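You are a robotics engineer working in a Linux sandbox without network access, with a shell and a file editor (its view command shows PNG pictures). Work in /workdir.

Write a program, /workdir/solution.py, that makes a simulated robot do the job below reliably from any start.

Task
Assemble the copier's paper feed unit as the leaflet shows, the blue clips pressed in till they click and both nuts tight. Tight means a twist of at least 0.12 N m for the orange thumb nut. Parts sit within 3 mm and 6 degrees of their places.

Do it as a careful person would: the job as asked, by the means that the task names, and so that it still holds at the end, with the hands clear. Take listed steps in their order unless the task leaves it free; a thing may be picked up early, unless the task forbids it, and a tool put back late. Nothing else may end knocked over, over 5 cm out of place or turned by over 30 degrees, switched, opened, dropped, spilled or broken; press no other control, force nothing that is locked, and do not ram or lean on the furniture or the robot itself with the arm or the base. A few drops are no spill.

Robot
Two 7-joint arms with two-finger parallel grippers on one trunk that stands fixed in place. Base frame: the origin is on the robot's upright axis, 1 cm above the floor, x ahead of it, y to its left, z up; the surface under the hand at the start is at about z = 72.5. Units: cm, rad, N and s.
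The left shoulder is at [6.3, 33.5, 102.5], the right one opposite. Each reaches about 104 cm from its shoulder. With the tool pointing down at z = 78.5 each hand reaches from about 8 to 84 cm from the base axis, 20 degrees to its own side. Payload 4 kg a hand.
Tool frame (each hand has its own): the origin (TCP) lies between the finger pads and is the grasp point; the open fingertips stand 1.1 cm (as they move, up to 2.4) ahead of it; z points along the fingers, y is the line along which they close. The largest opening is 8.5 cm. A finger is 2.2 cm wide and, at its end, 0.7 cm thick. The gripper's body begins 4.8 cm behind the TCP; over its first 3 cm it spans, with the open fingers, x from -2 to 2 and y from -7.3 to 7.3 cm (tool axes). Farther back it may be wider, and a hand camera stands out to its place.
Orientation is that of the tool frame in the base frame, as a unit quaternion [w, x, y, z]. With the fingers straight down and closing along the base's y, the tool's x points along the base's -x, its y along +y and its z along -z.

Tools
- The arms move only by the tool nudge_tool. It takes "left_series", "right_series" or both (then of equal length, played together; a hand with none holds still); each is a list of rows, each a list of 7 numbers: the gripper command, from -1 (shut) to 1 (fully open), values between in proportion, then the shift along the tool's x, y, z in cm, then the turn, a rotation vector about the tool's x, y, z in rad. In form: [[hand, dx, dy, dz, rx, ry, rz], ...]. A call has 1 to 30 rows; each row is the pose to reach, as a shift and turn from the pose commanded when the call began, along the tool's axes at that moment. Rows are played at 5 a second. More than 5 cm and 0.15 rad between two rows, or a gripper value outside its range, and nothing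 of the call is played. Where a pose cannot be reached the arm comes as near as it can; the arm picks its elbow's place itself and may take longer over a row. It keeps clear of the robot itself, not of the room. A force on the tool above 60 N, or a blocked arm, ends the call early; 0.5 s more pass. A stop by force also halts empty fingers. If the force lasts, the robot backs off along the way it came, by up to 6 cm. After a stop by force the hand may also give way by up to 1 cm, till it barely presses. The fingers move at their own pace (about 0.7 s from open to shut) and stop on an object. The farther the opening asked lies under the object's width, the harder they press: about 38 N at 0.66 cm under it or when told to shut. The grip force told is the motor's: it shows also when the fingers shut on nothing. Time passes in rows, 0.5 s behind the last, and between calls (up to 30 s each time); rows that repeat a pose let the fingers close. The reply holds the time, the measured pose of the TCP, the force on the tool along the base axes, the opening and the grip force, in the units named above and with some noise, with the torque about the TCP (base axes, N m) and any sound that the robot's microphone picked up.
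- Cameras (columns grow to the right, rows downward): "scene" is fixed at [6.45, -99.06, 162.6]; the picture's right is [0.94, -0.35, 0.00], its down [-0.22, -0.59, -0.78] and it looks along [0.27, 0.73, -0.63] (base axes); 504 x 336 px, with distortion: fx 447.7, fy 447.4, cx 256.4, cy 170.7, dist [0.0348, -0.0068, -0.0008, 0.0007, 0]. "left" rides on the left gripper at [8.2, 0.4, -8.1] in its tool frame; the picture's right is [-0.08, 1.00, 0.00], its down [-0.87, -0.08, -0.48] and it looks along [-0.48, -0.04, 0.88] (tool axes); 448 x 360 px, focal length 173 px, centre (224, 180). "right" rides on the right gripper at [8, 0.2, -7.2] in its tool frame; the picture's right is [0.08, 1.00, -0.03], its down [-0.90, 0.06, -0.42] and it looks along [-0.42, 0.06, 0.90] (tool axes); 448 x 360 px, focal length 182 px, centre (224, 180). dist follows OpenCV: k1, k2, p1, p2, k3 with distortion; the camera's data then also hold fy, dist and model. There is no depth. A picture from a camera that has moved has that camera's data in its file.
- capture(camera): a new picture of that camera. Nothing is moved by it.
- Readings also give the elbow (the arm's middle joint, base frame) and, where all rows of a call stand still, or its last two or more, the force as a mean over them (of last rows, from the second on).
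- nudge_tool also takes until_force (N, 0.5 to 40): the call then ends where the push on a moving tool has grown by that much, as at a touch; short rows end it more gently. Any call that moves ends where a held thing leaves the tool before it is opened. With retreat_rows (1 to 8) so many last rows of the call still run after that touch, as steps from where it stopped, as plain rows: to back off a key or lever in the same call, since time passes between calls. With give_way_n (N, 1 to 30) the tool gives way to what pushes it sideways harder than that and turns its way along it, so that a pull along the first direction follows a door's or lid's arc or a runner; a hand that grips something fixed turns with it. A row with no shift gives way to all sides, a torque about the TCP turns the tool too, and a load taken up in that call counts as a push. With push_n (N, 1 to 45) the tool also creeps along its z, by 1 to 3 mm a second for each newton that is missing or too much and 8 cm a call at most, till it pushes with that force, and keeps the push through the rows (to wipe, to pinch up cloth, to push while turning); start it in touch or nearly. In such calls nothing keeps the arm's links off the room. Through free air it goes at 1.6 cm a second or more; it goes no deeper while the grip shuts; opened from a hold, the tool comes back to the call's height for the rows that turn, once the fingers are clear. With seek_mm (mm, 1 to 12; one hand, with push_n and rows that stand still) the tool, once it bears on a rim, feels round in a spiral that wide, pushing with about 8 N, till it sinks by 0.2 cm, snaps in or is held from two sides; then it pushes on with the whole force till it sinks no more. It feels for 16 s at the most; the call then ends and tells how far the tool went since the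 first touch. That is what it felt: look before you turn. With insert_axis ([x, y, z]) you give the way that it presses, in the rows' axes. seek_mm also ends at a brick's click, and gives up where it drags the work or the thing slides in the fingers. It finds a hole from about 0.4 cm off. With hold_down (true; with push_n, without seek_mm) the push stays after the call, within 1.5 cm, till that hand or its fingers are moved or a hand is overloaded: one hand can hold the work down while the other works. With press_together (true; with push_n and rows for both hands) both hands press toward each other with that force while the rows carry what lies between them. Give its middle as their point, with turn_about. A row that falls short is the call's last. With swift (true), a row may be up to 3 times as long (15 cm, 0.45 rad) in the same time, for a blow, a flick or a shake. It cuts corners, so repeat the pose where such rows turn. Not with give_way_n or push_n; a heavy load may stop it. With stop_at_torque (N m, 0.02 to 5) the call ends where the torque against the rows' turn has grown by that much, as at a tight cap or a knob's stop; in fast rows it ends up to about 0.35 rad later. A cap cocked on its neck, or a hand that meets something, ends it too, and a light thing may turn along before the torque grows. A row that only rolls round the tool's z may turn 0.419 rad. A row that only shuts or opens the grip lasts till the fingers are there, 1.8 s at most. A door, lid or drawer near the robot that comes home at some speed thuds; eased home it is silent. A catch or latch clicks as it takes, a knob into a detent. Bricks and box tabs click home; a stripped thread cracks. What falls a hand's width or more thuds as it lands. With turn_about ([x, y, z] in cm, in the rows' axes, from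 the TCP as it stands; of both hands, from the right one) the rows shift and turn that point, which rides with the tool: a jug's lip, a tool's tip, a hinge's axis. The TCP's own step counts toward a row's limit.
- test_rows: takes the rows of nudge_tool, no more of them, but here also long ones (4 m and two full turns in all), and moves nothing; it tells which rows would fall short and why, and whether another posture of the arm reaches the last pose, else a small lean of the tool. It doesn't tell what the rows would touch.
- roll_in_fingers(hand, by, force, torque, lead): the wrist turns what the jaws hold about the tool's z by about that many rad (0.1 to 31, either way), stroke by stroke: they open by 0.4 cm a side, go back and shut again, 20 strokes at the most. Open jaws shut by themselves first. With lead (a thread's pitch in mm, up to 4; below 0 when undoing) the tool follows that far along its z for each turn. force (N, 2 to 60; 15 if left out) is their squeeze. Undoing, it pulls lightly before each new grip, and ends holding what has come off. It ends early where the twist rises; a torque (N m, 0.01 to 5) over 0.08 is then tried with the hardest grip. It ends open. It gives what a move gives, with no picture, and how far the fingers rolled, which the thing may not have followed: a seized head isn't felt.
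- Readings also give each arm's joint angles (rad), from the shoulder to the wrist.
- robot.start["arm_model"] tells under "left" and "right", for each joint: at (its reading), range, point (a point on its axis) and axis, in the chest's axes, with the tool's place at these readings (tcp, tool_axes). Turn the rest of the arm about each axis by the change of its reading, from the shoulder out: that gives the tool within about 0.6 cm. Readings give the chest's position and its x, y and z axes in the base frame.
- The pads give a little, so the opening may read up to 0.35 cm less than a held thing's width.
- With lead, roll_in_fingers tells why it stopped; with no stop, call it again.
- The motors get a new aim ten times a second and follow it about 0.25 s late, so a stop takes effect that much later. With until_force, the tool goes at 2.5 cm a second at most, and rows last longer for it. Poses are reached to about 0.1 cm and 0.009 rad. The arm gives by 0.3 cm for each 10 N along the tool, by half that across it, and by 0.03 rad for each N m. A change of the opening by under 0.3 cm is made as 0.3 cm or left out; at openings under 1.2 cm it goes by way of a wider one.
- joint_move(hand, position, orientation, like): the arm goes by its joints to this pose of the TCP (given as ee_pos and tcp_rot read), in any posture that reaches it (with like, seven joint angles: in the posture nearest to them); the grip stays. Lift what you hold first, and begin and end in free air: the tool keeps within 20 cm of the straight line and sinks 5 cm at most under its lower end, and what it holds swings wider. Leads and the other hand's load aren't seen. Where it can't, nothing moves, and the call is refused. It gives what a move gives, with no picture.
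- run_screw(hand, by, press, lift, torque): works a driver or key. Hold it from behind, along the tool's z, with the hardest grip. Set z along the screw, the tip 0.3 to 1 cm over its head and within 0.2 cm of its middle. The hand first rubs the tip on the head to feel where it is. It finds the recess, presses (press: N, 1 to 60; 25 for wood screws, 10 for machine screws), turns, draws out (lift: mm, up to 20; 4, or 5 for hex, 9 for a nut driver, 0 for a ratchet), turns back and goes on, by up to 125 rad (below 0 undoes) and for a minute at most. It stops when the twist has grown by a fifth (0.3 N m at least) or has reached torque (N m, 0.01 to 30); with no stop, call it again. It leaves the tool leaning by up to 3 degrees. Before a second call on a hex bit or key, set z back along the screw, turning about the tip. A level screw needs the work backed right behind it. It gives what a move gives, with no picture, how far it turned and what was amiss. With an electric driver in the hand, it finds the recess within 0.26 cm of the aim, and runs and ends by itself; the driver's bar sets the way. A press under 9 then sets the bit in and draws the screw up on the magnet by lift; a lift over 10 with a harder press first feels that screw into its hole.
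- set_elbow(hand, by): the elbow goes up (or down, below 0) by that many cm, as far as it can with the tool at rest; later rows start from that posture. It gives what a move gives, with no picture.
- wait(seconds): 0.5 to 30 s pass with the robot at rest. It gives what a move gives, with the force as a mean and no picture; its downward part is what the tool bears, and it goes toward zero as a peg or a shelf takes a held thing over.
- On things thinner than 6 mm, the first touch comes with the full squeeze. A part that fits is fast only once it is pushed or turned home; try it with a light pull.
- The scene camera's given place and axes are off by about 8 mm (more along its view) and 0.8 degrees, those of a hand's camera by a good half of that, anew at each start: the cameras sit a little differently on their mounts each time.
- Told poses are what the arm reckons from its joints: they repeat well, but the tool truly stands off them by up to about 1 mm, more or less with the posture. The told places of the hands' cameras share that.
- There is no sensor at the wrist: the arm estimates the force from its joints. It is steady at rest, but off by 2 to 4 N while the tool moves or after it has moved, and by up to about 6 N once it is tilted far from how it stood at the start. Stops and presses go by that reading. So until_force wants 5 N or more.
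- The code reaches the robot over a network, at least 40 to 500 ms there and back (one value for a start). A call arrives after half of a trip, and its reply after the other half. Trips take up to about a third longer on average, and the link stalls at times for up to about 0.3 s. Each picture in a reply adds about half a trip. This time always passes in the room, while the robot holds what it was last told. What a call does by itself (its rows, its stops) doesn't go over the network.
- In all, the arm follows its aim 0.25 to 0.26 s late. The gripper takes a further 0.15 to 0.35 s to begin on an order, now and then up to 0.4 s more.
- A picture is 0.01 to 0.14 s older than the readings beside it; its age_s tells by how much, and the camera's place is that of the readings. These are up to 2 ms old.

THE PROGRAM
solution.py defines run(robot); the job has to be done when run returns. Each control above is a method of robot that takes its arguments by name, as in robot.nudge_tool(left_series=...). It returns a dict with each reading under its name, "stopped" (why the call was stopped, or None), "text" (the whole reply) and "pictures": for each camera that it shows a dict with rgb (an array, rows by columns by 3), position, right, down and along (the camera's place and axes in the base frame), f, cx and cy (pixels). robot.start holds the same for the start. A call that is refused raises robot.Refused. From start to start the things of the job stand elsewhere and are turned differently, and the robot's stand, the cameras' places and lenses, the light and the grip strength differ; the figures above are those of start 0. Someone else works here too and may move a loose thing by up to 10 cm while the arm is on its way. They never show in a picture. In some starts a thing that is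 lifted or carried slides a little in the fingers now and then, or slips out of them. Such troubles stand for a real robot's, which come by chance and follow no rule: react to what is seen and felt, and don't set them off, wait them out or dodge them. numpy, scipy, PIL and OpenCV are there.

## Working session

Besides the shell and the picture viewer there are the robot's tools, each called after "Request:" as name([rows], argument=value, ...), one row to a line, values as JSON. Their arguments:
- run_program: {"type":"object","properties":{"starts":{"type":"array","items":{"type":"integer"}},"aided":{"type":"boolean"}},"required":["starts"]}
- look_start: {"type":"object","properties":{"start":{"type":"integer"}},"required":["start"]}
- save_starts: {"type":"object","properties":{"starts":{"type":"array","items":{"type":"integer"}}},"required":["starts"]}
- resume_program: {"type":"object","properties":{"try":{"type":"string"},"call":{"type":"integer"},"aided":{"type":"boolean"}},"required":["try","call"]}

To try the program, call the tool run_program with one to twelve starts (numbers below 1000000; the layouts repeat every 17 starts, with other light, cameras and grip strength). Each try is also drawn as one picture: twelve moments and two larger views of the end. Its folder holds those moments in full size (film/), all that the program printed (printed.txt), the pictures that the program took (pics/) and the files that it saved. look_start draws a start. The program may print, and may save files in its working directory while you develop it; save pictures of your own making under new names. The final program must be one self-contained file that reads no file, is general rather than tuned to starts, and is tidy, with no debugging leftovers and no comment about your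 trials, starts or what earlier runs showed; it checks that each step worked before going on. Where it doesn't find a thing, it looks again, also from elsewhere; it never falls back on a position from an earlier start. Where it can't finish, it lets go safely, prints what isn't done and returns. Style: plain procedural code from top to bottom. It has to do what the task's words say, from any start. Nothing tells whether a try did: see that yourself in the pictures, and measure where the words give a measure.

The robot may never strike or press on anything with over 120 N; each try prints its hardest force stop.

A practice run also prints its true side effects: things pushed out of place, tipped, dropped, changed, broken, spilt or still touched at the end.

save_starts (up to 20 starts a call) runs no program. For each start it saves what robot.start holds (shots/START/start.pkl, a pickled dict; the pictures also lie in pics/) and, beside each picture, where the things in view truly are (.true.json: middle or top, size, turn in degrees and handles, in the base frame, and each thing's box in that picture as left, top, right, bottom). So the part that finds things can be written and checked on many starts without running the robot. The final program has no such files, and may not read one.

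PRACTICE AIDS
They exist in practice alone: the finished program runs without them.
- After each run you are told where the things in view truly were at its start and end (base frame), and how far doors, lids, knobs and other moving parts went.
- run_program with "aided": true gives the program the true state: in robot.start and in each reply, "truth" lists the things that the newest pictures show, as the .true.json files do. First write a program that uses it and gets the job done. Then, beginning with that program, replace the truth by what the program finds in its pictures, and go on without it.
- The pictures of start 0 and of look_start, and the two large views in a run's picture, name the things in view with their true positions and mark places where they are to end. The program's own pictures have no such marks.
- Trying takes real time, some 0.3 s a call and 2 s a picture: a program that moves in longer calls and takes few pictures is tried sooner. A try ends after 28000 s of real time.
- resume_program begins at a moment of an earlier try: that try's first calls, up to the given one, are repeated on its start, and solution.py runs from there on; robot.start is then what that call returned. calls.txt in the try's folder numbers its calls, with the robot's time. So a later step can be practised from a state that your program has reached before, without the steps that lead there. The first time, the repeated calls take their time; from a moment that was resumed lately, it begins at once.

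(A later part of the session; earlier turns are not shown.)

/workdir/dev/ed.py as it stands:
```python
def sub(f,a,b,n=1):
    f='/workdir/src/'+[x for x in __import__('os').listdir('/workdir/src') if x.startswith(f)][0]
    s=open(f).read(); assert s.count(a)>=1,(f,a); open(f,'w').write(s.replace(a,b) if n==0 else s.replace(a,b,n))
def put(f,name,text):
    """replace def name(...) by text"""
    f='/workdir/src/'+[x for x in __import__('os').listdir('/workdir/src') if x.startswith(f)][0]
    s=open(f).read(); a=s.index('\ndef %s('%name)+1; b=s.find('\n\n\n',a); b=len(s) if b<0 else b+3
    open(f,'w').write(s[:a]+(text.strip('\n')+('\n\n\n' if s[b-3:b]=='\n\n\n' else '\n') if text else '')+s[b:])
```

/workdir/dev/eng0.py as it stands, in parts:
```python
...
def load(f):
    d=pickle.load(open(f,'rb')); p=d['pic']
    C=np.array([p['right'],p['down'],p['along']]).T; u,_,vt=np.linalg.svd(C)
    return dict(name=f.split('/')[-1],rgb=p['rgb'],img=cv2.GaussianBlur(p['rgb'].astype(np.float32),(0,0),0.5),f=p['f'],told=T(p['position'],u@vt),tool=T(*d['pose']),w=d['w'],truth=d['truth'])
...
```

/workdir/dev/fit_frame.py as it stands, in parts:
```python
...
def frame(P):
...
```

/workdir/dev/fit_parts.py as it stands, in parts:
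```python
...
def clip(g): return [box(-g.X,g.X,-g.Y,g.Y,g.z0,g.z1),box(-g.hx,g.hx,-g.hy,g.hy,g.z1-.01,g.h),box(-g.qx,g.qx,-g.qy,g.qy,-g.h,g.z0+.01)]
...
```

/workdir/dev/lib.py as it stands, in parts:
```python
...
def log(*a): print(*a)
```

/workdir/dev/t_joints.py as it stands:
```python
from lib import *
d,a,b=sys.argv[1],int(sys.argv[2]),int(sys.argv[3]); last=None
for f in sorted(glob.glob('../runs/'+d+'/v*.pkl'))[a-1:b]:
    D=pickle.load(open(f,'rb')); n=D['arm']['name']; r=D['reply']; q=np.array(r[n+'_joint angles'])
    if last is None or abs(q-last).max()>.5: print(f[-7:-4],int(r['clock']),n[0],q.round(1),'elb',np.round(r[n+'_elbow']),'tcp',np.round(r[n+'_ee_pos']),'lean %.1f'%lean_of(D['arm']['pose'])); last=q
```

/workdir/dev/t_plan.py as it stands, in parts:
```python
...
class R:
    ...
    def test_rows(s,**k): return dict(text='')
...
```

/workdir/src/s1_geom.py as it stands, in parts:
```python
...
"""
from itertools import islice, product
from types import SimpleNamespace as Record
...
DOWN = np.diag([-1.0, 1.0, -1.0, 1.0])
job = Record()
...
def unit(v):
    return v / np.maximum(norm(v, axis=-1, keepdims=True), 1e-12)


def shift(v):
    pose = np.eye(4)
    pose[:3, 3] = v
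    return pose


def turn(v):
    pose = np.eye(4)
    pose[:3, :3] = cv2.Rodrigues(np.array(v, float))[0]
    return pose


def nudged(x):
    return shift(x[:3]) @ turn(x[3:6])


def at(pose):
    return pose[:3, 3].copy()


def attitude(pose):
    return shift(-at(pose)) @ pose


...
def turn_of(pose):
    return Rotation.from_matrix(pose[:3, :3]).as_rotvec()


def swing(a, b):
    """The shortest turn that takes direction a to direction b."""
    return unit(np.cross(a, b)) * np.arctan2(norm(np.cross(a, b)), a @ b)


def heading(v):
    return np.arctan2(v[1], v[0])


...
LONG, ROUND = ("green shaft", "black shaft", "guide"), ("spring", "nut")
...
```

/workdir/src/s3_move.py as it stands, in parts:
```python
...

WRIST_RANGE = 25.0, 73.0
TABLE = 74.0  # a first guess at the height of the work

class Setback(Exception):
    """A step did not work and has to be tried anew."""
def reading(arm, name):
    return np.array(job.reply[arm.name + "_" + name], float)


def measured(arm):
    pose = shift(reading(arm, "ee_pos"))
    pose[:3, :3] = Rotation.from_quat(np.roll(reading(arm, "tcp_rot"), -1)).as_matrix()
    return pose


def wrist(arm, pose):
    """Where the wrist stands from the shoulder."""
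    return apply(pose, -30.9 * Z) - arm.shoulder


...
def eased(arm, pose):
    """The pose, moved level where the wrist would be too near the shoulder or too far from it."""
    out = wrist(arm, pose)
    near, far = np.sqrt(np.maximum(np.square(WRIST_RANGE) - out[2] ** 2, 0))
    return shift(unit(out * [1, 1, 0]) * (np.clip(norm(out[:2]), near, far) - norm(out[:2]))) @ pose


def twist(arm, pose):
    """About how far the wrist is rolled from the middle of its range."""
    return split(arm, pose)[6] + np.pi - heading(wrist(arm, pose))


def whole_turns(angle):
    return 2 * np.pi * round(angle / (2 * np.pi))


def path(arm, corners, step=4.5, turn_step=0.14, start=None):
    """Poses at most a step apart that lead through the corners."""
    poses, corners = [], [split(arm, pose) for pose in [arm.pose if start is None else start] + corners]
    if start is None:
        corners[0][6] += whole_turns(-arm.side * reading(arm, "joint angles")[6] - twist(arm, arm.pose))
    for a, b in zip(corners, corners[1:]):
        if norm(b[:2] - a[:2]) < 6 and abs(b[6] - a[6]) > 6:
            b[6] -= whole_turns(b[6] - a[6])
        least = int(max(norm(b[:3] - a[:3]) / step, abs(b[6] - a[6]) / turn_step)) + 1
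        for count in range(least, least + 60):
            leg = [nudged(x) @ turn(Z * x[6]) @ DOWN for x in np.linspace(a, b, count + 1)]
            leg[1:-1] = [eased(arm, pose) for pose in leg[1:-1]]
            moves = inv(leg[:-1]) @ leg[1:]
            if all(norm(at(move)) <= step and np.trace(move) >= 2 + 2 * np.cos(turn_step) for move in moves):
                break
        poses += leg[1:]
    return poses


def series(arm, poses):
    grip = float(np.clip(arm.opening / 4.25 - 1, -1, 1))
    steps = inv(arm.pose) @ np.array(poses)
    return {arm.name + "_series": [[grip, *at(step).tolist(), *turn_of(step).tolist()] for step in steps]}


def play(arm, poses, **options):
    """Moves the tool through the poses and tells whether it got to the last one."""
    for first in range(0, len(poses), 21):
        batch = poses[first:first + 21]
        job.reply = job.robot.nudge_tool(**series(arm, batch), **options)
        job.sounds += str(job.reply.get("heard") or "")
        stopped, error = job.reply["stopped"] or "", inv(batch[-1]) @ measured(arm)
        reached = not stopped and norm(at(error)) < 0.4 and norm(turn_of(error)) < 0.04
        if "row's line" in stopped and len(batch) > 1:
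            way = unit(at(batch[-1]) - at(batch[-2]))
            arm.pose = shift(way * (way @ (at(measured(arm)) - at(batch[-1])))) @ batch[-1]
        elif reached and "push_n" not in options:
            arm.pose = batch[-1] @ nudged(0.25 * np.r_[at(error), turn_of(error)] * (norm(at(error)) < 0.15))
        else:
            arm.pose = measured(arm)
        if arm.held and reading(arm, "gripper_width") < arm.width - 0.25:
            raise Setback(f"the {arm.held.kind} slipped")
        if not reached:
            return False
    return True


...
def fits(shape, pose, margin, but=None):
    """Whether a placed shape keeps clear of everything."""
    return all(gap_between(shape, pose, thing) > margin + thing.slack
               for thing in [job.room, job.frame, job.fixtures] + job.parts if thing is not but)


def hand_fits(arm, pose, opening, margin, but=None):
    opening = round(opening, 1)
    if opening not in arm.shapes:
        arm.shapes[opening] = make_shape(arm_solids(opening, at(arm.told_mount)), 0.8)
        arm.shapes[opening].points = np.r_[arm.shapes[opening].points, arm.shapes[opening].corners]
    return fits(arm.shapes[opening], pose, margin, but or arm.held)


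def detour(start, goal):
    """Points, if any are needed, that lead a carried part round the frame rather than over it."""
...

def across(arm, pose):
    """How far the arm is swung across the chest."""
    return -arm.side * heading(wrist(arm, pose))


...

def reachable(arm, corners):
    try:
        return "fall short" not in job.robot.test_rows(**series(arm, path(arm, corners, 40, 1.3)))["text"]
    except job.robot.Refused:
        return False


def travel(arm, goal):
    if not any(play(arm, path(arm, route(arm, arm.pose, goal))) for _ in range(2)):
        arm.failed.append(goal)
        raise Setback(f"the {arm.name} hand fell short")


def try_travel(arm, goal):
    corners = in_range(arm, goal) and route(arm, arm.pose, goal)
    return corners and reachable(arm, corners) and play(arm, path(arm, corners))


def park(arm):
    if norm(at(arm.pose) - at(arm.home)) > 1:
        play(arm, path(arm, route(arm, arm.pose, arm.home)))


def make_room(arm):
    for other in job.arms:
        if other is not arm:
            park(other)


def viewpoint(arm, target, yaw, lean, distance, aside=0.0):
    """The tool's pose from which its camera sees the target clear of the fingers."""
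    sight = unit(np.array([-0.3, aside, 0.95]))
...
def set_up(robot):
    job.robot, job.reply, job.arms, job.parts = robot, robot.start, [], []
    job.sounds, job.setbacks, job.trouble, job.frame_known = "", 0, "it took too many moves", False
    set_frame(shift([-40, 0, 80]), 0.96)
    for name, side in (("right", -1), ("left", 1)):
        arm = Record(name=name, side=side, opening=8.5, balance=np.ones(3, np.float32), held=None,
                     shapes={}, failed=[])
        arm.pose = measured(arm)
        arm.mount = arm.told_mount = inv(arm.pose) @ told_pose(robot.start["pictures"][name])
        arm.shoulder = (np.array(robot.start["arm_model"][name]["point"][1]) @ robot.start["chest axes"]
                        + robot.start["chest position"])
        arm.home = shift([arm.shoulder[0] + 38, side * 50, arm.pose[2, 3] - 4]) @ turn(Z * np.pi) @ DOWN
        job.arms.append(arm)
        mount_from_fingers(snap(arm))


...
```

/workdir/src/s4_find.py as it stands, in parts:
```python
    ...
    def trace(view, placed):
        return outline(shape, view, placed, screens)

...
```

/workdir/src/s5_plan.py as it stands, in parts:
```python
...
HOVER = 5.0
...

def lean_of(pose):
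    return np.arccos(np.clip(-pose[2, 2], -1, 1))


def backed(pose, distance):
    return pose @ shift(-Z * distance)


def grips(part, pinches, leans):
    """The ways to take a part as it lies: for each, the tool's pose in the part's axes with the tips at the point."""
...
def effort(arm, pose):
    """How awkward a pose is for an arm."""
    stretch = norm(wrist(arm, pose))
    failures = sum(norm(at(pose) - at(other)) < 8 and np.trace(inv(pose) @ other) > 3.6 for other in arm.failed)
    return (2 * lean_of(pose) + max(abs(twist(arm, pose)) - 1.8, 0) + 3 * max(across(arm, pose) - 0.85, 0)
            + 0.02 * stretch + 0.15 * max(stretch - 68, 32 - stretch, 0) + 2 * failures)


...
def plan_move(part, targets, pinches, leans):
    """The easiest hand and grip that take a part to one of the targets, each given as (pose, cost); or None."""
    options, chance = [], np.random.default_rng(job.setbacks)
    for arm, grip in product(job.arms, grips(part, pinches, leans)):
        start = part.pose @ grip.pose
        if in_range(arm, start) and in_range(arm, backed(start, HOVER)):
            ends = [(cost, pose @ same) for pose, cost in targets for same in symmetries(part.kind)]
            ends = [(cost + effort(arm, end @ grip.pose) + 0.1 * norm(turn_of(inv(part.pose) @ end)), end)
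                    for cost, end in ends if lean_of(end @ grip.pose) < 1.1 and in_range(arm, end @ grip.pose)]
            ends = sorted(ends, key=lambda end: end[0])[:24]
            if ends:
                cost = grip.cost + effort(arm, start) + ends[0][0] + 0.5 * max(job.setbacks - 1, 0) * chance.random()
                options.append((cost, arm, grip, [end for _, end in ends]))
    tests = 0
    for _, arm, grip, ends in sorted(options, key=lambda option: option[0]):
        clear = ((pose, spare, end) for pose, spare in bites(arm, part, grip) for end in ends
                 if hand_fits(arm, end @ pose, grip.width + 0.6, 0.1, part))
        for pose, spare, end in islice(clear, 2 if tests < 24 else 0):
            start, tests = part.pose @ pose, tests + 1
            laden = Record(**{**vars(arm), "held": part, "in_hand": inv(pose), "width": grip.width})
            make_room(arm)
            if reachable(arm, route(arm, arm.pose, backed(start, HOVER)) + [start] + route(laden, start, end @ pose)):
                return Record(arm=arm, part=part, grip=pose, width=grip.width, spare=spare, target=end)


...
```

```bash
cd /workdir/dev && grep -n "c4[0-9][0-9] " ../runs/014_start5/log.txt | cut -c1-200 | sed -n 1,40p; python t_joints.py 014_start5 1 130 | grep " l " | cut -c1-120
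```

```text
161:517 c400 hover 103 [-0.037  0.009  0.   ] 0.96 0.95
162:522 c403 grip 1.73 1.69 27.3
163:526 c406 hold 104 ([0.0, -0.01, 0.0], -0.0, 1.9, 0.84) ([-0.0, -0.01, 0.01], -0.03, 1.7, 0.89)  T[0.0, -0.2, 0.2] t96
164:530 c408 lowered [ 0.056 -0.04  -0.207]
165:533 c410 == clip cpu 50
166:542 c417 inspect clip 106 ([11.17, -10.15, 0.53], 1, 96, 2.4, 0.62, 'T[0.2, 0.0, 0.1] t96')
167:546 c419 plan move clip left 1.69 [-0.162  0.     2.884] [-0.9    0.01   0.    -4.724] [56.452  2.442 77.394 -0.78   0.     0.    -1.571]
168:551 c421 hover 107 [ 0.141 -0.054 -0.   ] 0.97 1.83
169:556 c424 grip 1.73 1.69 25.8
170:566 c428 hold 108 ([0.02, 0.0, 0.01], -0.0, 0.9, 0.39) ([0.07, 0.0, 0.07], 0.04, 1.6, 0.53)  T[-0.0, 0.1, -0.0] t4
171:569 c430 lowered [ 0.04   0.041 -0.009]
172:572 c432 == clip cpu 52
173:581 c439 inspect clip 110 ([10.91, 9.92, 0.92], 0, 0, 2.0, 0.65, 'T[0.1, 0.0, -0.1] t0')
174:586 c443 plan fit right [-0.     0.     2.444] [ 0.    -0.     0.    -1.555] [ 0.     0.    -0.    -1.538]
175:591 c445 hover 111 [ 0.117 -0.011  0.   ] 0.74 1.08
176:597 c448 grip 1.73 1.69 26.1
177:601 c451 hold 112 ([0.01, 0.0, 0.01], -0.0, 0.6, 0.62) ([-0.0, 0.0, 0.08], -0.01, 1.0, 0.65)  T[0.1, 0.1, 0.0] t0
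178:601 c451 frame [-0.058 -0.134 -0.1   -0.001 -0.     0.001] [0.902]
179:602 c453 hold 113 ([0.01, -0.0, 0.01], -0.0, -0.9, 0.54) ([-0.0, 0.0, 0.1], -0.0, -0.5, 0.68)  T[-0.0, 0.0, -0.0] t0
180:602 c453 frame [-0.025 -0.145 -0.077 -0.001 -0.     0.001] [0.966]
181:605 c455 lowered [0.045 0.048 0.235]
182:608 c456 push 38 snap
183:613 c459 sits clip 114 [ 0.005  0.035 -0.023] 0.62 0.67 T[0.0, 0.1, 0.0] t0
184:613 c459 == clip cpu 54
185:623 c466 inspect clip 116 ([-17.0, -14.53, 0.65], 1, 96, 3.5, 0.88, 'T[-0.0, 0.0, 0.0] t96')
186:623 c467 plan move clip left 1.69 [-0.162  0.     2.884] [-0.896  0.083  0.    -4.804] [32.52  26.391 77.394  0.78  -0.     0.    -4.712]
187:631 c469 SETBACK the left hand fell short
188:632 c470 == clip cpu 55
189:638 c476 inspect clip 118 ([-17.01, -14.53, 0.65], 1, 96, 2.9, 0.84, 'T[-0.0, 0.0, 0.0] t96')
190:638 c477 plan move clip left 1.69 [-0.162  0.     2.884] [-0.896  0.09   0.    -4.812] [32.52  26.391 77.394  0.78  -0.     0.    -4.712]
191:646 c479 SETBACK the left hand fell short
192:648 c480 == clip cpu 56
193:651 c486 inspect clip 120 ([-20.98, -19.66, 0.22], 2, 180, 4.1, 0.85, 'T[0.0, 0.0, 0.0] t180')
194:651 c489 plan move clip left 2.87 [0.057 0.    2.462] [-0.206  0.142  0.    -2.174] [35.171 20.995 77.857 -0.177  0.177  0.    -2.356]
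195:655 c491 hover 121 [ 0.012 -0.113  0.   ] 0.84 0.88
196:661 c494 grip 2.88 2.87 25.2
197:663 c497 hold 122 ([0.0, -0.01, 0.0], 0.0, 3.4, 0.98) ([0.02, -0.01, -0.0], 0.02, 3.2, 0.96)  T[0.1, 0.1, 0.1] t180
198:667 c499 lowered [ 0.003 -0.063 -0.128]
002 0 l [-0.3  0.5  0.5  1.4 -0.3  1.3 -2.4] elb [ 27.  39. 138.] tcp [49. 60. 99.] lean 0.0
011 35 l [-0.1  0.6 -1.   1.7  0.6  1.1  2.1] elb [ 30.  36. 137.] tcp [46. 11. 93.] lean 0.0
013 39 l [ 0.1  0.6 -0.7  1.7  0.6  1.   1.3] elb [ 30.  31. 137.] tcp [46. 11. 90.] lean 0.1
014 41 l [ 0.4  0.7 -0.4  1.5  0.5  1.3  0.6] elb [ 30.  23. 136.] tcp [46.  8. 91.] lean 0.2
015 45 l [ 0.7  0.3  0.   2.1  0.4  0.5 -1. ] elb [ 16.  25. 142.] tcp [41. 11. 89.] lean 0.3
016 47 l [ 0.3  0.6 -0.2  1.6  0.1  1.1 -0.6] elb [ 27.  27. 138.] tcp [47. 11. 91.] lean 0.1
017 50 l [ 0.7  0.5  0.2  1.6 -0.1  1.  -2. ] elb [ 23.  20. 139.] tcp [46.  9. 90.] lean 0.1
018 54 l [ 0.4  0.2 -0.2  2.3  0.1  0.7 -0.7] elb [ 13.  30. 144.] tcp [28. 18. 88.] lean 0.0
020 57 l [ 0.2  0.6 -0.1  1.5  0.1  1.  -0.3] elb [ 31.  28. 136.] tcp [56. 19. 88.] lean 0.0
022 61 l [-0.1  0.3 -0.1  2.1  0.1  0.7 -0.1] elb [ 20.  34. 142.] tcp [41. 32. 88.] lean 0.0
024 65 l [-0.4  0.1  0.1  2.4 -0.   0.7  0.6] elb [ 11.  36. 144.] tcp [27. 46. 88.] lean 0.0
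026 68 l [-0.2  0.6  0.1  1.5 -0.   1.   0.3] elb [ 30.  39. 137.] tcp [55. 47. 88.] lean 0.0
036 123 l [ 0.5  0.4 -0.1  2.2  0.   0.5 -0.6] elb [ 21.  25. 141.] tcp [34. 15. 83.] lean 0.0
038 138 l [ 0.2  0.7 -0.4  1.9  0.4  0.7  0.6] elb [ 32.  28. 135.] tcp [44. 11. 80.] lean 0.0
041 150 l [ 0.8  0.5 -0.   2.   0.   0.7 -0.9] elb [ 21.  18. 139.] tcp [33.  3. 83.] lean 0.0
043 155 l [ 0.4  0.6 -0.5  2.   0.4  0.7  0.4] elb [ 27.  25. 138.] tcp [36.  7. 82.] lean 0.0
047 174 l [ 0.5  0.8 -0.   1.5  0.   0.9 -0.6] elb [ 31.  18. 133.] tcp [52.  4. 83.] lean 0.0
049 178 l [ 0.4  0.8 -0.2  1.4  0.2  0.9 -0. ] elb [ 34.  23. 132.] tcp [55.  8. 82.] lean 0.0
050 187 l [ 0.6  0.7 -0.   1.5  0.   0.9 -0.7] elb [ 29.  18. 134.] tcp [49.  2. 84.] lean 0.0
054 212 l [ 0.8  0.4 -0.   2.2  0.   0.5 -0.9] elb [ 19.  21. 141.] tcp [29.  8. 83.] lean 0.0
055 215 l [ 1.   0.5  0.2  2.  -0.2  0.6 -1.5] elb [ 18.  15. 139.] tcp [32.  4. 82.] lean 0.0
056 224 l [ 0.7  0.7 -0.   1.6  0.   0.8 -0.7] elb [ 27.  17. 136.] tcp [44.  2. 84.] lean 0.0
060 272 l [ 1.   0.6  0.2  2.  -0.2  0.5 -1.5] elb [ 20.  13. 137.] tcp [32.  4. 78.] lean 0.0
061 281 l [ 1.   0.5 -0.   2.   0.   0.6 -1. ] elb [ 19.  16. 139.] tcp [28. -0. 82.] lean 0.0
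063 285 l [ 1.   0.5  0.2  2.  -0.2  0.6 -1.5] elb [ 17.  15. 139.] tcp [32.  4. 82.] lean 0.0
064 294 l [ 0.7  0.7  0.   1.6 -0.   0.8 -0.7] elb [ 27.  17. 136.] tcp [44.  2. 83.] lean 0.0
073 359 l [ 0.4  0.7  0.   1.7 -0.   0.8 -0.3] elb [ 31.  23. 135.] tcp [52. 15. 82.] lean 0.0
075 365 l [ 0.   0.8 -0.4  1.6  0.3  0.9  1. ] elb [ 35.  32. 133.] tcp [55. 19. 82.] lean 0.0
076 375 l [ 0.3  0.6  0.   1.8 -0.   0.7 -0.3] elb [ 28.  26. 138.] tcp [48. 20. 84.] lean 0.0
080 389 l [-0.2  0.6  0.   1.7 -0.   0.9  0.2] elb [ 28.  37. 138.] tcp [52. 41. 87.] lean 0.0
081 394 l [ 0.2  0.7  0.5  1.7 -0.4  0.9 -1.2] elb [ 32.  28. 135.] tcp [54. 37. 84.] lean 0.0
082 407 l [ 0.3  0.6 -0.4  1.8  0.3  0.7  0.7] elb [ 30.  26. 136.] tcp [44. 10. 82.] lean 0.0
097 486 l [ 0.6  0.7 -0.4  1.8  0.4  0.8  0.4] elb [ 28.  20. 136.] tcp [36. -0. 83.] lean 0.0
098 495 l [ 0.   0.5 -0.5  2.   0.4  0.7  0.9] elb [ 28.  33. 139.] tcp [43. 20. 84.] lean 0.0
101 513 l [ 0.7  0.4 -0.   2.3  0.   0.4 -0.8] elb [ 18.  24. 142.] tcp [27. 14. 83.] lean 0.0
104 526 l [ 0.5  0.7 -0.4  1.8  0.4  0.7  0.4] elb [ 30.  19. 134.] tcp [36.  1. 79.] lean 0.0
107 551 l [-0.6  1.2 -1.   2.3 -0.3 -0.   2. ] elb [ 38.  55. 118.] tcp [36.  6. 80.] lean 0.9
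108 565 l [-0.5  1.6 -1.5  1.6 -2.  -0.8  0.6] elb [ 43.  53. 102.] tcp [56.  3. 79.] lean 0.8
115 621 l [ 0.2  0.6 -0.5  2.2 -2.4 -0.8  0.3] elb [ 28.  30. 138.] tcp [35. 23. 82.] lean 0.2
117 637 l [-0.3  1.  -1.4  2.2 -2.  -1.4 -0.2] elb [ 41.  43. 124.] tcp [35. 23. 82.] lean 0.3
119 650 l [-0.6  1.3 -1.7  2.4 -2.1 -1.4  1.4] elb [ 37.  58. 116.] tcp [25. 27. 83.] lean 0.2
121 655 l [-1.1  1.2 -1.7  2.4 -2.1 -1.2  0.9] elb [ 23.  69. 117.] tcp [27. 33. 82.] lean 0.2
123 671 l [-0.3  1.2 -1.6  2.2 -1.9 -1.4  1.2] elb [ 42.  46. 120.] tcp [32. 17. 83.] lean 0.0
125 679 l [ 0.3  1.2 -1.4  2.3 -1.8 -1.8  3. ] elb [ 44.  24. 118.] tcp [32. 18. 82.] lean 0.6
126 689 l [-0.6  1.9 -1.6  2.3 -1.3 -0.8  3. ] elb [39. 57. 91.] tcp [36.  2. 79.] lean 0.9
```

```bash
cd /workdir/dev
cat > /tmp/e.py <<'E'
from ed import *
sub('s3','WRIST_RANGE = 25.0, 73.0\n','UPPER_ARM, FOREARM, WRIST_RANGE = 42.1, 31.4, (25.0, 73.0)\n')
put('s3','split','''
def posture(arm, pose):
    """The joint angles that give the pose with the elbow at its highest."""
    out = wrist(arm, pose)
    elbow = np.arccos(np.clip((out @ out - UPPER_ARM ** 2 - FOREARM ** 2) / (2 * UPPER_ARM * FOREARM), -1, 1))
    upper = np.arccos(unit(out)[2]) - heading([UPPER_ARM + FOREARM * np.cos(elbow), FOREARM * np.sin(elbow)])
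    hand = turn(-Y * (upper + elbow)) @ turn(-Z * heading(out)) @ pose
    first, fifth, last = -arm.side * np.array([heading(out), heading(hand[:, 2]), -heading(hand[2])])
    return np.array([first, upper, 0, elbow, fifth, np.arccos(np.clip(hand[2, 2], -1, 1)), last])


def bend(arm, pose):
    """How far the wrist is bent at least, wherever the elbow stands. Near zero, the wrist may flip over."""
    out = wrist(arm, pose)
    forearm = np.clip((out @ out + FOREARM ** 2 - UPPER_ARM ** 2) / (2 * FOREARM * norm(out)), -1, 1)
    return np.arccos(np.clip(pose[:3, 2] @ unit(out), -1, 1)) - np.arccos(forearm)


def in_range(arm, pose):
    angles = posture(arm, pose)
    return (WRIST_RANGE[0] + 0.3 < norm(wrist(arm, pose)) < WRIST_RANGE[1] - 0.3 and bend(arm, pose) > 0.15
            and angles[0] < 1.25 and angles[5] < 1.9 and abs(angles[6]) < 2.85)


def split(arm, pose):
    """The tool's position and lean, and the wrist's roll."""
    return np.r_[at(pose), swing(-Z, pose[:3, 2]), posture(arm, pose)[6]]
''')
put('s3','twist','''
def joined(arm, x):
    pose = eased(arm, nudged(x) @ DOWN)
    return pose @ turn(Z * arm.side * (posture(arm, pose)[6] - x[6]))
''')
put('s3','path','''
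def path(arm, corners, step=4.5, turn_step=0.14, start=None):
    """Poses at most a step apart that lead through the corners without rolling the wrist past its stop."""
    poses = [arm.pose if start is None else start]
    marks = [split(arm, pose) for pose in poses + corners]
    if start is None:
        marks[0][6] += whole_turns(reading(arm, "joint angles")[6] - marks[0][6])
    for a, b, corner in zip(marks, marks[1:], corners):
        if norm(b[:2] - a[:2]) < 6 and abs(b[6] - a[6]) > 5.9:
            b[6] -= whole_turns(b[6] - a[6])
        count = int(norm(b[:3] - a[:3]) / step) + 1
        for _ in range(8):
            leg = [joined(arm, x) for x in np.linspace(a, b, count + 1)[1:-1]] + [corner]
            moves = inv(poses[-1:] + leg[:-1]) @ leg
            excess = max(max(norm(at(move)) / step, angle_of(move) / turn_step) for move in moves)
            if excess <= 1:
                break
            count = min(int(count * excess) + 1, 150)
        poses += leg
    return poses[1:]
''')
sub('s1','def swing(','''def angle_of(pose):
    return np.arccos(np.clip(np.trace(pose) / 2 - 1, -1, 1))


def swing(''')
s=open('/workdir/src/s3_move.py').read()
a=s.index('def across('); b=s.index('def reachable(')
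s=s[:a]+s[b:]
open('/workdir/src/s3_move.py','w').write(s)
put('s3','route','''
def route(arm, goal, start=None):
    """The corners of the way to a pose: up, across as low as is clear, and down."""
    origin = arm.pose if start is None else start
    by = detour(origin, goal) if arm.held and arm.held.kind not in LONG else ()
    now = reading(arm, "gripper_width")
    openings = [arm.width] if arm.held else np.linspace(arm.opening, now, int(abs(now - arm.opening) / 3 + 1.9))
    for level in job.frame.pose[2, 3] + np.array([6, 8, 10, 12, 14, 18, 22]):
        corners = [eased(arm, shift(Z * max(0, level - pose[2, 3])) @ pose)
                   for pose in (origin, *(shift(point) @ attitude(goal) for point in by), goal)]
        if all(hand_fits(arm, pose, opening, 0.7)
               and (not arm.held or fits(arm.held.shape, pose @ arm.in_hand, 0.7, arm.held))
               for pose in path(arm, corners, 2, start=start)[len(path(arm, corners[:1], 2, start=start)):]
               for opening in openings):
            break
    return corners[int(level <= origin[2, 3]):len(corners) - int(level <= goal[2, 3])] + [goal]
''')
E
python /tmp/e.py 2>&1 || (cp /tmp/e.py e_.py; python e_.py; rm e_.py)
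cat > t_post.py <<'E'
from lib import *
for d in sys.argv[1:]:
    rows=[]
    for f in sorted(glob.glob('../runs/'+d+'/v*.pkl')):
        D=pickle.load(open(f,'rb')); arm=Record(**D['arm']); job.reply=D['reply']; q=reading(arm,'joint angles'); P=measured(arm); n=posture(arm,P)
        assert abs(joined(arm,split(arm,P))-P).max()<1e-6 or not 25<norm(wrist(arm,P))<73
        rows.append((int(f[-7:-4]),arm.name[0],q,n,bend(arm,P),reading(arm,'elbow')[2],lean_of(P)))
    for r in rows:
        if r[0]%17==0 or r[6]>.5 or r[4]<.25: print(r[0],r[1],r[2].round(1),r[3].round(1),'bend %.2f elb %.0f lean %.1f'%r[4:])
E
python t_post.py 014_start5 | cut -c1-130 | head -50
```

```text
Traceback (most recent call last):
  File "/tmp/e.py", line 1, in <module>
    from ed import *
ModuleNotFoundError: No module named 'ed'
17 l [ 0.7  0.5  0.2  1.6 -0.1  1.  -2. ] [ 0.6  0.5  0.   1.6 -0.1  1.   2.2] bend 1.01 elb 139 lean 0.1
34 r [ 0.3  0.4  0.   2.  -0.   0.8 -0.2] [ 0.3  0.4  0.   2.  -0.   0.7  0.3] bend 0.74 elb 141 lean 0.0
51 l [ 0.6  0.7 -0.   1.5  0.   0.9 -0.7] [ 0.6  0.8  0.   1.5 -0.   0.9  0.7] bend 0.89 elb 133 lean 0.0
68 r [ 0.7  0.4 -0.   2.3  0.   0.4 -0.8] [0.8 0.4 0.  2.3 0.  0.4 0.8] bend 0.43 elb 141 lean 0.0
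85 r [ 0.3  0.6  0.1  1.6 -0.1  0.9 -0.2] [0.3 0.6 0.  1.6 0.  0.9 0.3] bend 0.88 elb 137 lean 0.0
93 r [-0.6  1.2 -1.   2.3  0.7 -0.   0.9] [ 0.1  0.8  0.   2.3  1.7  0.9 -3.1] bend -0.06 elb 119 lean 0.9
94 r [-0.4  1.2 -1.1  2.3 -0.9 -0.2 -0.7] [0.3 0.8 0.  2.3 1.8 0.8 0.1] bend -0.14 elb 119 lean 0.8
102 l [ 0.4  0.3 -0.   2.5  0.   0.4 -0.5] [0.5 0.3 0.  2.5 0.  0.4 0.4] bend 0.37 elb 143 lean 0.0
107 l [-0.6  1.2 -1.   2.3 -0.3 -0.   2. ] [0.1 0.8 0.  2.3 1.7 0.9 3.1] bend -0.05 elb 118 lean 0.9
108 l [-0.5  1.6 -1.5  1.6 -2.  -0.8  0.6] [0.2 0.9 0.  1.6 1.2 0.8 0.8] bend 0.47 elb 102 lean 0.8
119 l [-0.6  1.3 -1.7  2.4 -2.1 -1.4  1.4] [0.2 0.4 0.  2.4 0.1 0.6 0.2] bend 0.64 elb 116 lean 0.2
125 l [ 0.3  1.2 -1.4  2.3 -1.8 -1.8  3. ] [ 1.1  0.6  0.   2.3 -0.9  0.7 -0.4] bend 0.40 elb 118 lean 0.6
126 l [-0.6  1.9 -1.6  2.3 -1.3 -0.8  3. ] [0.2 0.9 0.  2.3 1.8 0.9 3.1] bend -0.17 elb 91 lean 0.9
129 r [-0.7  1.3 -1.   2.3  0.8 -0.1  0.9] [0.  0.9 0.  2.4 1.7 1.  3. ] bend -0.09 elb 114 lean 1.0
130 r [-0.3  1.  -1.   2.2 -1.  -0.1 -0.8] [0.4 0.7 0.  2.3 1.8 0.6 0.2] bend -0.09 elb 125 lean 0.7
136 l [ 0.6  0.6 -0.1  1.6  0.   0.9  0.8] [ 0.7  0.7  0.   1.6 -0.   0.9 -0.8] bend 0.87 elb 136 lean 0.0
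143 l [-1.2  1.2 -0.9  2.2  0.1  0.5  1.9] [-0.5  0.8  0.   2.2  1.   0.9 -3.1] bend 0.50 elb 120 lean 0.9
144 l [-0.6  0.8 -0.3  2.3 -1.1  0.6 -0.2] [-0.3  0.8  0.   2.3  1.2  0.8  0. ] bend 0.28 elb 132 lean 0.8
153 l [-0.3  0.6 -0.5  2.   0.4  0.7  1.4] [ 0.   0.5  0.   2.  -0.   0.6 -1.7] bend 0.62 elb 138 lean 0.0
170 r [ 0.2  0.5  0.1  2.  -0.1  0.6 -0. ] [0.2 0.5 0.  2.  0.  0.6 0.2] bend 0.57 elb 138 lean 0.0
```

```bash
cd /workdir/dev && cat > e_.py <<'E'
from ed import *
put('s3','posture','''
def twist(arm, pose):
    """About how far the wrist is rolled from the middle of its range."""
    return arm.side * heading(wrist(arm, pose) @ pose[:3, :3])


def across(arm, pose):
    """How far the arm is swung across the chest."""
    return -arm.side * heading(wrist(arm, pose))
''')
put('s3','in_range','''
def in_range(arm, pose):
    return (WRIST_RANGE[0] + 0.3 < norm(wrist(arm, pose)) < WRIST_RANGE[1] - 0.3 and 0.15 < bend(arm, pose) < 1.85
            and abs(twist(arm, pose)) < 2.85 - 0.5 * max(lean_of(pose) - 0.3, 0) and across(arm, pose) < 1.25)
''')
sub('s3','posture(arm, pose)[6]','twist(arm, pose)',0)
put('s5','lean_of','')
put('s5','backed','')
sub('s1','def swing(','''def lean_of(pose):
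    return np.arccos(np.clip(-pose[2, 2], -1, 1))


def backed(pose, distance):
    return pose @ shift(-Z * distance)


def swing(''')
put('s3','reachable','''
def reachable(arm, corners):
    if min(bend(arm, pose) for pose in path(arm, corners, 8, 0.3)) < 0.08:
        return False
    try:
        return "fall short" not in job.robot.test_rows(**series(arm, path(arm, corners, 40, 1.3)))["text"]
    except job.robot.Refused:
        return False


def follow(arm, corners):
    """Moves through free air and tells whether the tool got there."""
    arrived = play(arm, path(arm, corners))
    if job.reply["stopped"]:
        arm.failed.append(corners[-1])
        job.frame_known = False
        raise Setback(f"the {arm.name} arm met something")
    return arrived
''')
put('s3','travel','''
def travel(arm, goal):
    if not any(follow(arm, route(arm, goal)) for _ in range(2)):
        arm.failed.append(goal)
        raise Setback(f"the {arm.name} hand fell short")
''')
put('s3','try_travel','''
def try_travel(arm, goal):
    corners = in_range(arm, goal) and route(arm, goal)
    return corners and reachable(arm, corners) and follow(arm, corners)


def contorted(arm):
    angles = reading(arm, "joint angles")
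    return max(abs(angles[[0, 2, 4]])) > 1.75 or angles[1] < -0.3 or angles[5] < 0
''')
put('s3','park','''
def park(arm):
    """Takes the hand aside, and there gives the arm its ordinary posture."""
    if norm(at(arm.pose) - at(arm.home)) > 1:
        play(arm, path(arm, route(arm, arm.home)))
    if contorted(arm):
        log("contorted", arm.name, reading(arm, "joint angles"))
        with suppress(job.robot.Refused):
            job.reply = job.robot.joint_move(hand=arm.name, position=at(arm.home).tolist(), orientation=[0, 1, 0, 0],
                                             like=[-0.4, 0.35, 0, 1.7, 0, 1.1, 0.4])
            arm.pose = measured(arm)
        log("now", reading(arm, "joint angles"), at(arm.pose), job.reply["stopped"])
''')
sub('s3','        if other is not arm:\n','        if other is not arm or contorted(arm):\n')
sub('s3','arm.home = shift([arm.shoulder[0] + 38, side * 50, arm.pose[2, 3] - 4]) @ turn(Z * np.pi) @ DOWN','arm.home = shift(arm.shoulder + [38, side * 16.5, -3]) @ turn(Z * np.pi) @ DOWN')
sub('s3','norm(turn_of(error)) < 0.04','angle_of(error) < 0.04')
sub('s1','from itertools','from contextlib import suppress\nfrom itertools')
sub('s5','route(arm, arm.pose, backed(start, HOVER)) + [start] + route(laden, start, end @ pose)','route(arm, backed(start, HOVER)) + [start] + route(laden, end @ pose, start)')
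sub('s5','norm(turn_of(inv(part.pose) @ end))','angle_of(inv(part.pose) @ end)')
sub('s5','np.trace(inv(pose) @ other) > 3.6','angle_of(inv(pose) @ other) < 0.65')
sub('s5','0.15 * max(stretch - 68, 32 - stretch, 0) + 2 * failures)','0.15 * max(stretch - 68, 0) + 2 * max(0.5 - bend(arm, pose), 0) + 2 * failures)')
E
python e_.py
cat > t_post.py <<'E'
from lib import *
for d in sys.argv[1:]:
    rows=[]
    for f in sorted(glob.glob('../runs/'+d+'/v*.pkl')):
        D=pickle.load(open(f,'rb')); arm=Record(**D['arm']); job.reply=D['reply']; q=reading(arm,'joint angles'); P=measured(arm); n=twist(arm,P)
        assert abs(joined(arm,split(arm,P))-P).max()<1e-6 or not 25<norm(wrist(arm,P))<73
        rows.append((int(f[-7:-4]),arm.name[0],q,n,bend(arm,P),reading(arm,'elbow')[2],lean_of(P)))
    for r in rows:
        if r[0]%27==0 or r[6]>.5 or r[4]<.25 or abs(r[3])>2.3: print(r[0],r[1],r[2].round(1),r[3].round(1),'bend %.2f elb %.0f lean %.1f'%r[4:])
E
python t_post.py 014_start5 014_start2 014_start13| cut -c1-130 | head -60
```

```text
1 r [0.8 0.4 0.  1.4 0.  1.4 2.3] -2.3 bend 1.39 elb 142 lean 0.0
2 l [-0.3  0.5  0.5  1.4 -0.3  1.3 -2.4] 2.6 bend 1.28 elb 138 lean 0.0
3 r [0.8 0.4 0.  1.4 0.  1.4 2.3] -2.3 bend 1.39 elb 142 lean 0.0
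4 r [0.9 0.7 0.  1.2 0.  1.2 2.3] -2.3 bend 1.20 elb 133 lean 0.1
10 r [ 1.2  1.   0.9  1.  -0.7  1.5 -2. ] 2.4 bend 1.31 elb 125 lean 0.0
11 l [-0.1  0.6 -1.   1.7  0.6  1.1  2.1] -2.6 bend 0.97 elb 137 lean 0.0
12 l [ 0.1  0.4 -0.8  2.1  0.9  0.8  1.6] -2.5 bend 0.52 elb 142 lean 0.4
27 r [ 1.   0.5 -0.   1.8  0.   0.8 -1.1] 1.1 bend 0.82 elb 140 lean 0.0
54 l [ 0.8  0.4 -0.   2.2  0.   0.5 -0.9] 0.8 bend 0.53 elb 141 lean 0.0
81 l [ 0.2  0.7  0.5  1.7 -0.4  0.9 -1.2] 1.5 bend 0.83 elb 135 lean 0.0
93 r [-0.6  1.2 -1.   2.3  0.7 -0.   0.9] -1.6 bend -0.06 elb 119 lean 0.9
94 r [-0.4  1.2 -1.1  2.3 -0.9 -0.2 -0.7] 1.7 bend -0.14 elb 119 lean 0.8
107 l [-0.6  1.2 -1.   2.3 -0.3 -0.   2. ] -1.6 bend -0.05 elb 118 lean 0.9
108 l [-0.5  1.6 -1.5  1.6 -2.  -0.8  0.6] 1.7 bend 0.47 elb 102 lean 0.8
125 l [ 0.3  1.2 -1.4  2.3 -1.8 -1.8  3. ] -1.4 bend 0.40 elb 118 lean 0.6
126 l [-0.6  1.9 -1.6  2.3 -1.3 -0.8  3. ] -1.5 bend -0.17 elb 91 lean 0.9
129 r [-0.7  1.3 -1.   2.3  0.8 -0.1  0.9] -1.7 bend -0.09 elb 114 lean 1.0
130 r [-0.3  1.  -1.   2.2 -1.  -0.1 -0.8] 1.9 bend -0.09 elb 125 lean 0.7
135 l [ 0.7  0.7 -0.   1.7  0.   0.8  0.8] -0.8 bend 0.81 elb 135 lean 0.0
143 l [-1.2  1.2 -0.9  2.2  0.1  0.5  1.9] -2.0 bend 0.50 elb 120 lean 0.9
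144 l [-0.6  0.8 -0.3  2.3 -1.1  0.6 -0.2] 1.3 bend 0.28 elb 132 lean 0.8
162 r [ 1.1  0.8  0.7  1.5 -0.6  1.  -2.9] -2.9 bend 0.92 elb 130 lean 0.0
163 r [ 1.1  0.8  0.7  1.5 -0.6  1.  -2.9] -2.9 bend 0.91 elb 130 lean 0.0
165 r [ 1.4  1.2  1.4  1.5 -1.1  1.4 -3.1] -2.4 bend 0.93 elb 119 lean 0.0
175 r [ 1.1  1.   0.5  1.  -0.5  1.2 -2.9] -3.1 bend 1.19 elb 124 lean 0.0
176 r [ 1.1  1.   0.5  1.  -0.4  1.2 -2.7] 3.0 bend 1.18 elb 125 lean 0.0
178 r [ 1.1  1.   0.5  1.  -0.4  1.2 -2.7] 3.0 bend 1.18 elb 125 lean 0.0
181 r [ 1.   1.   0.3  1.  -0.3  1.2 -2.1] 2.3 bend 1.17 elb 125 lean 0.0
182 r [ 1.   0.9  0.4  0.9 -0.3  1.3 -2.2] 2.3 bend 1.27 elb 127 lean 0.0
1 r [-0.1  0.5 -0.8  1.4  0.4  1.4  2.5] -2.8 bend 1.32 elb 139 lean 0.0
2 l [-0.2  0.3 -0.5  1.5  0.1  1.4  2.9] -3.0 bend 1.39 elb 143 lean 0.0
3 r [-0.1  0.5 -0.8  1.4  0.4  1.4  2.5] -2.8 bend 1.32 elb 139 lean 0.0
4 r [ 0.3  0.7 -0.7  1.3  0.5  1.2  2.1] -2.5 bend 1.11 elb 134 lean 0.1
5 r [ 0.5  0.6 -0.5  1.7  0.8  0.8  1.7] -2.3 bend 0.65 elb 138 lean 0.4
11 l [ 0.3  0.8 -0.6  1.3  0.5  1.2  2.1] -2.5 bend 1.10 elb 133 lean 0.0
12 l [ 0.5  0.6 -0.5  1.7  0.8  0.8  1.7] -2.3 bend 0.63 elb 138 lean 0.4
27 r [ 0.3  0.5 -0.6  2.1  0.4  0.7 -1.2] 0.8 bend 0.68 elb 140 lean 0.0
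54 r [-0.1  0.4 -0.4  2.4  0.5  0.4 -0.8] 0.3 bend 0.32 elb 141 lean 0.0
81 r [ 0.2  1.  -0.7  1.4  0.7  1.1  0.5] -1.0 bend 0.93 elb 127 lean 0.0
85 r [ 0.3  1.5 -1.2  0.9  0.3  1.2  1.6] -1.7 bend 1.14 elb 106 lean 0.9
86 r [-0.1  1.2 -1.   2.1 -1.  -0.2 -0.8] 1.9 bend -0.12 elb 118 lean 0.8
95 l [ 1.7  1.   0.7  2.1  0.6  0.5 -2.4] 1.8 bend 0.43 elb 125 lean 0.9
100 l [-1.   1.6 -1.3  2.2  1.   0.7  0.9] -1.9 bend 0.39 elb 103 lean 0.9
101 l [-0.6  1.1 -0.9  2.3 -0.4  0.1 -1.1] 1.5 bend 0.04 elb 123 lean 0.8
108 r [ 0.4  0.4 -0.3  2.4  0.3  0.4 -1. ] 0.6 bend 0.33 elb 141 lean 0.0
114 r [-1.   1.5 -1.3  2.2  1.   0.5  0.9] -1.8 bend 0.31 elb 107 lean 0.9
115 r [-0.6  1.  -0.8  2.2 -0.5  0.2 -1. ] 1.5 bend 0.14 elb 124 lean 0.8
135 l [ 0.2  0.5 -0.4  2.3  0.4  0.5 -0.9] 0.5 bend 0.42 elb 140 lean 0.0
143 r [-0.3  1.2 -1.   2.2  0.  -0.1  1.4] -1.4 bend -0.14 elb 118 lean 0.9
144 r [-0.2  1.5 -1.3  2.1 -1.2 -0.6 -0.5] 1.9 bend -0.13 elb 108 lean 0.8
162 r [ 0.4  0.7 -0.3  1.6 -2.9 -0.9 -2.8] -0.5 bend 0.88 elb 134 lean 0.0
164 r [ 0.1  0.9 -0.8  1.5 -2.4 -1.  -0.9] -2.8 bend 0.88 elb 130 lean 0.0
165 r [ 0.1  0.9 -0.7  1.5 -2.5 -1.  -1.1] -2.6 bend 0.88 elb 130 lean 0.0
166 r [ 0.1  0.9 -0.9  1.5 -2.4 -1.1 -0.7] -3.1 bend 0.87 elb 129 lean 0.0
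167 r [ 0.1  0.9 -0.8  1.5 -2.4 -1.  -0.8] -2.9 bend 0.88 elb 129 lean 0.0
168 r [ 0.1  0.8 -0.9  1.5 -2.5 -1.1 -0.7] -2.9 bend 1.00 elb 131 lean 0.0
176 r [ 0.4  1.  -0.8  1.2 -2.4 -1.2 -1.2] -2.3 bend 1.04 elb 126 lean 0.0
180 r [ 0.4  1.  -0.8  1.2 -2.4 -1.2 -0.8] -2.8 bend 1.05 elb 125 lean 0.0
181 r [ 0.4  1.  -0.8  1.2 -2.5 -1.3 -0.7] -2.8 bend 1.16 elb 127 lean 0.0
1 r [ 0.   0.4 -0.7  1.4  0.3  1.4  2.4] -2.6 bend 1.38 elb 142 lean 0.0
```

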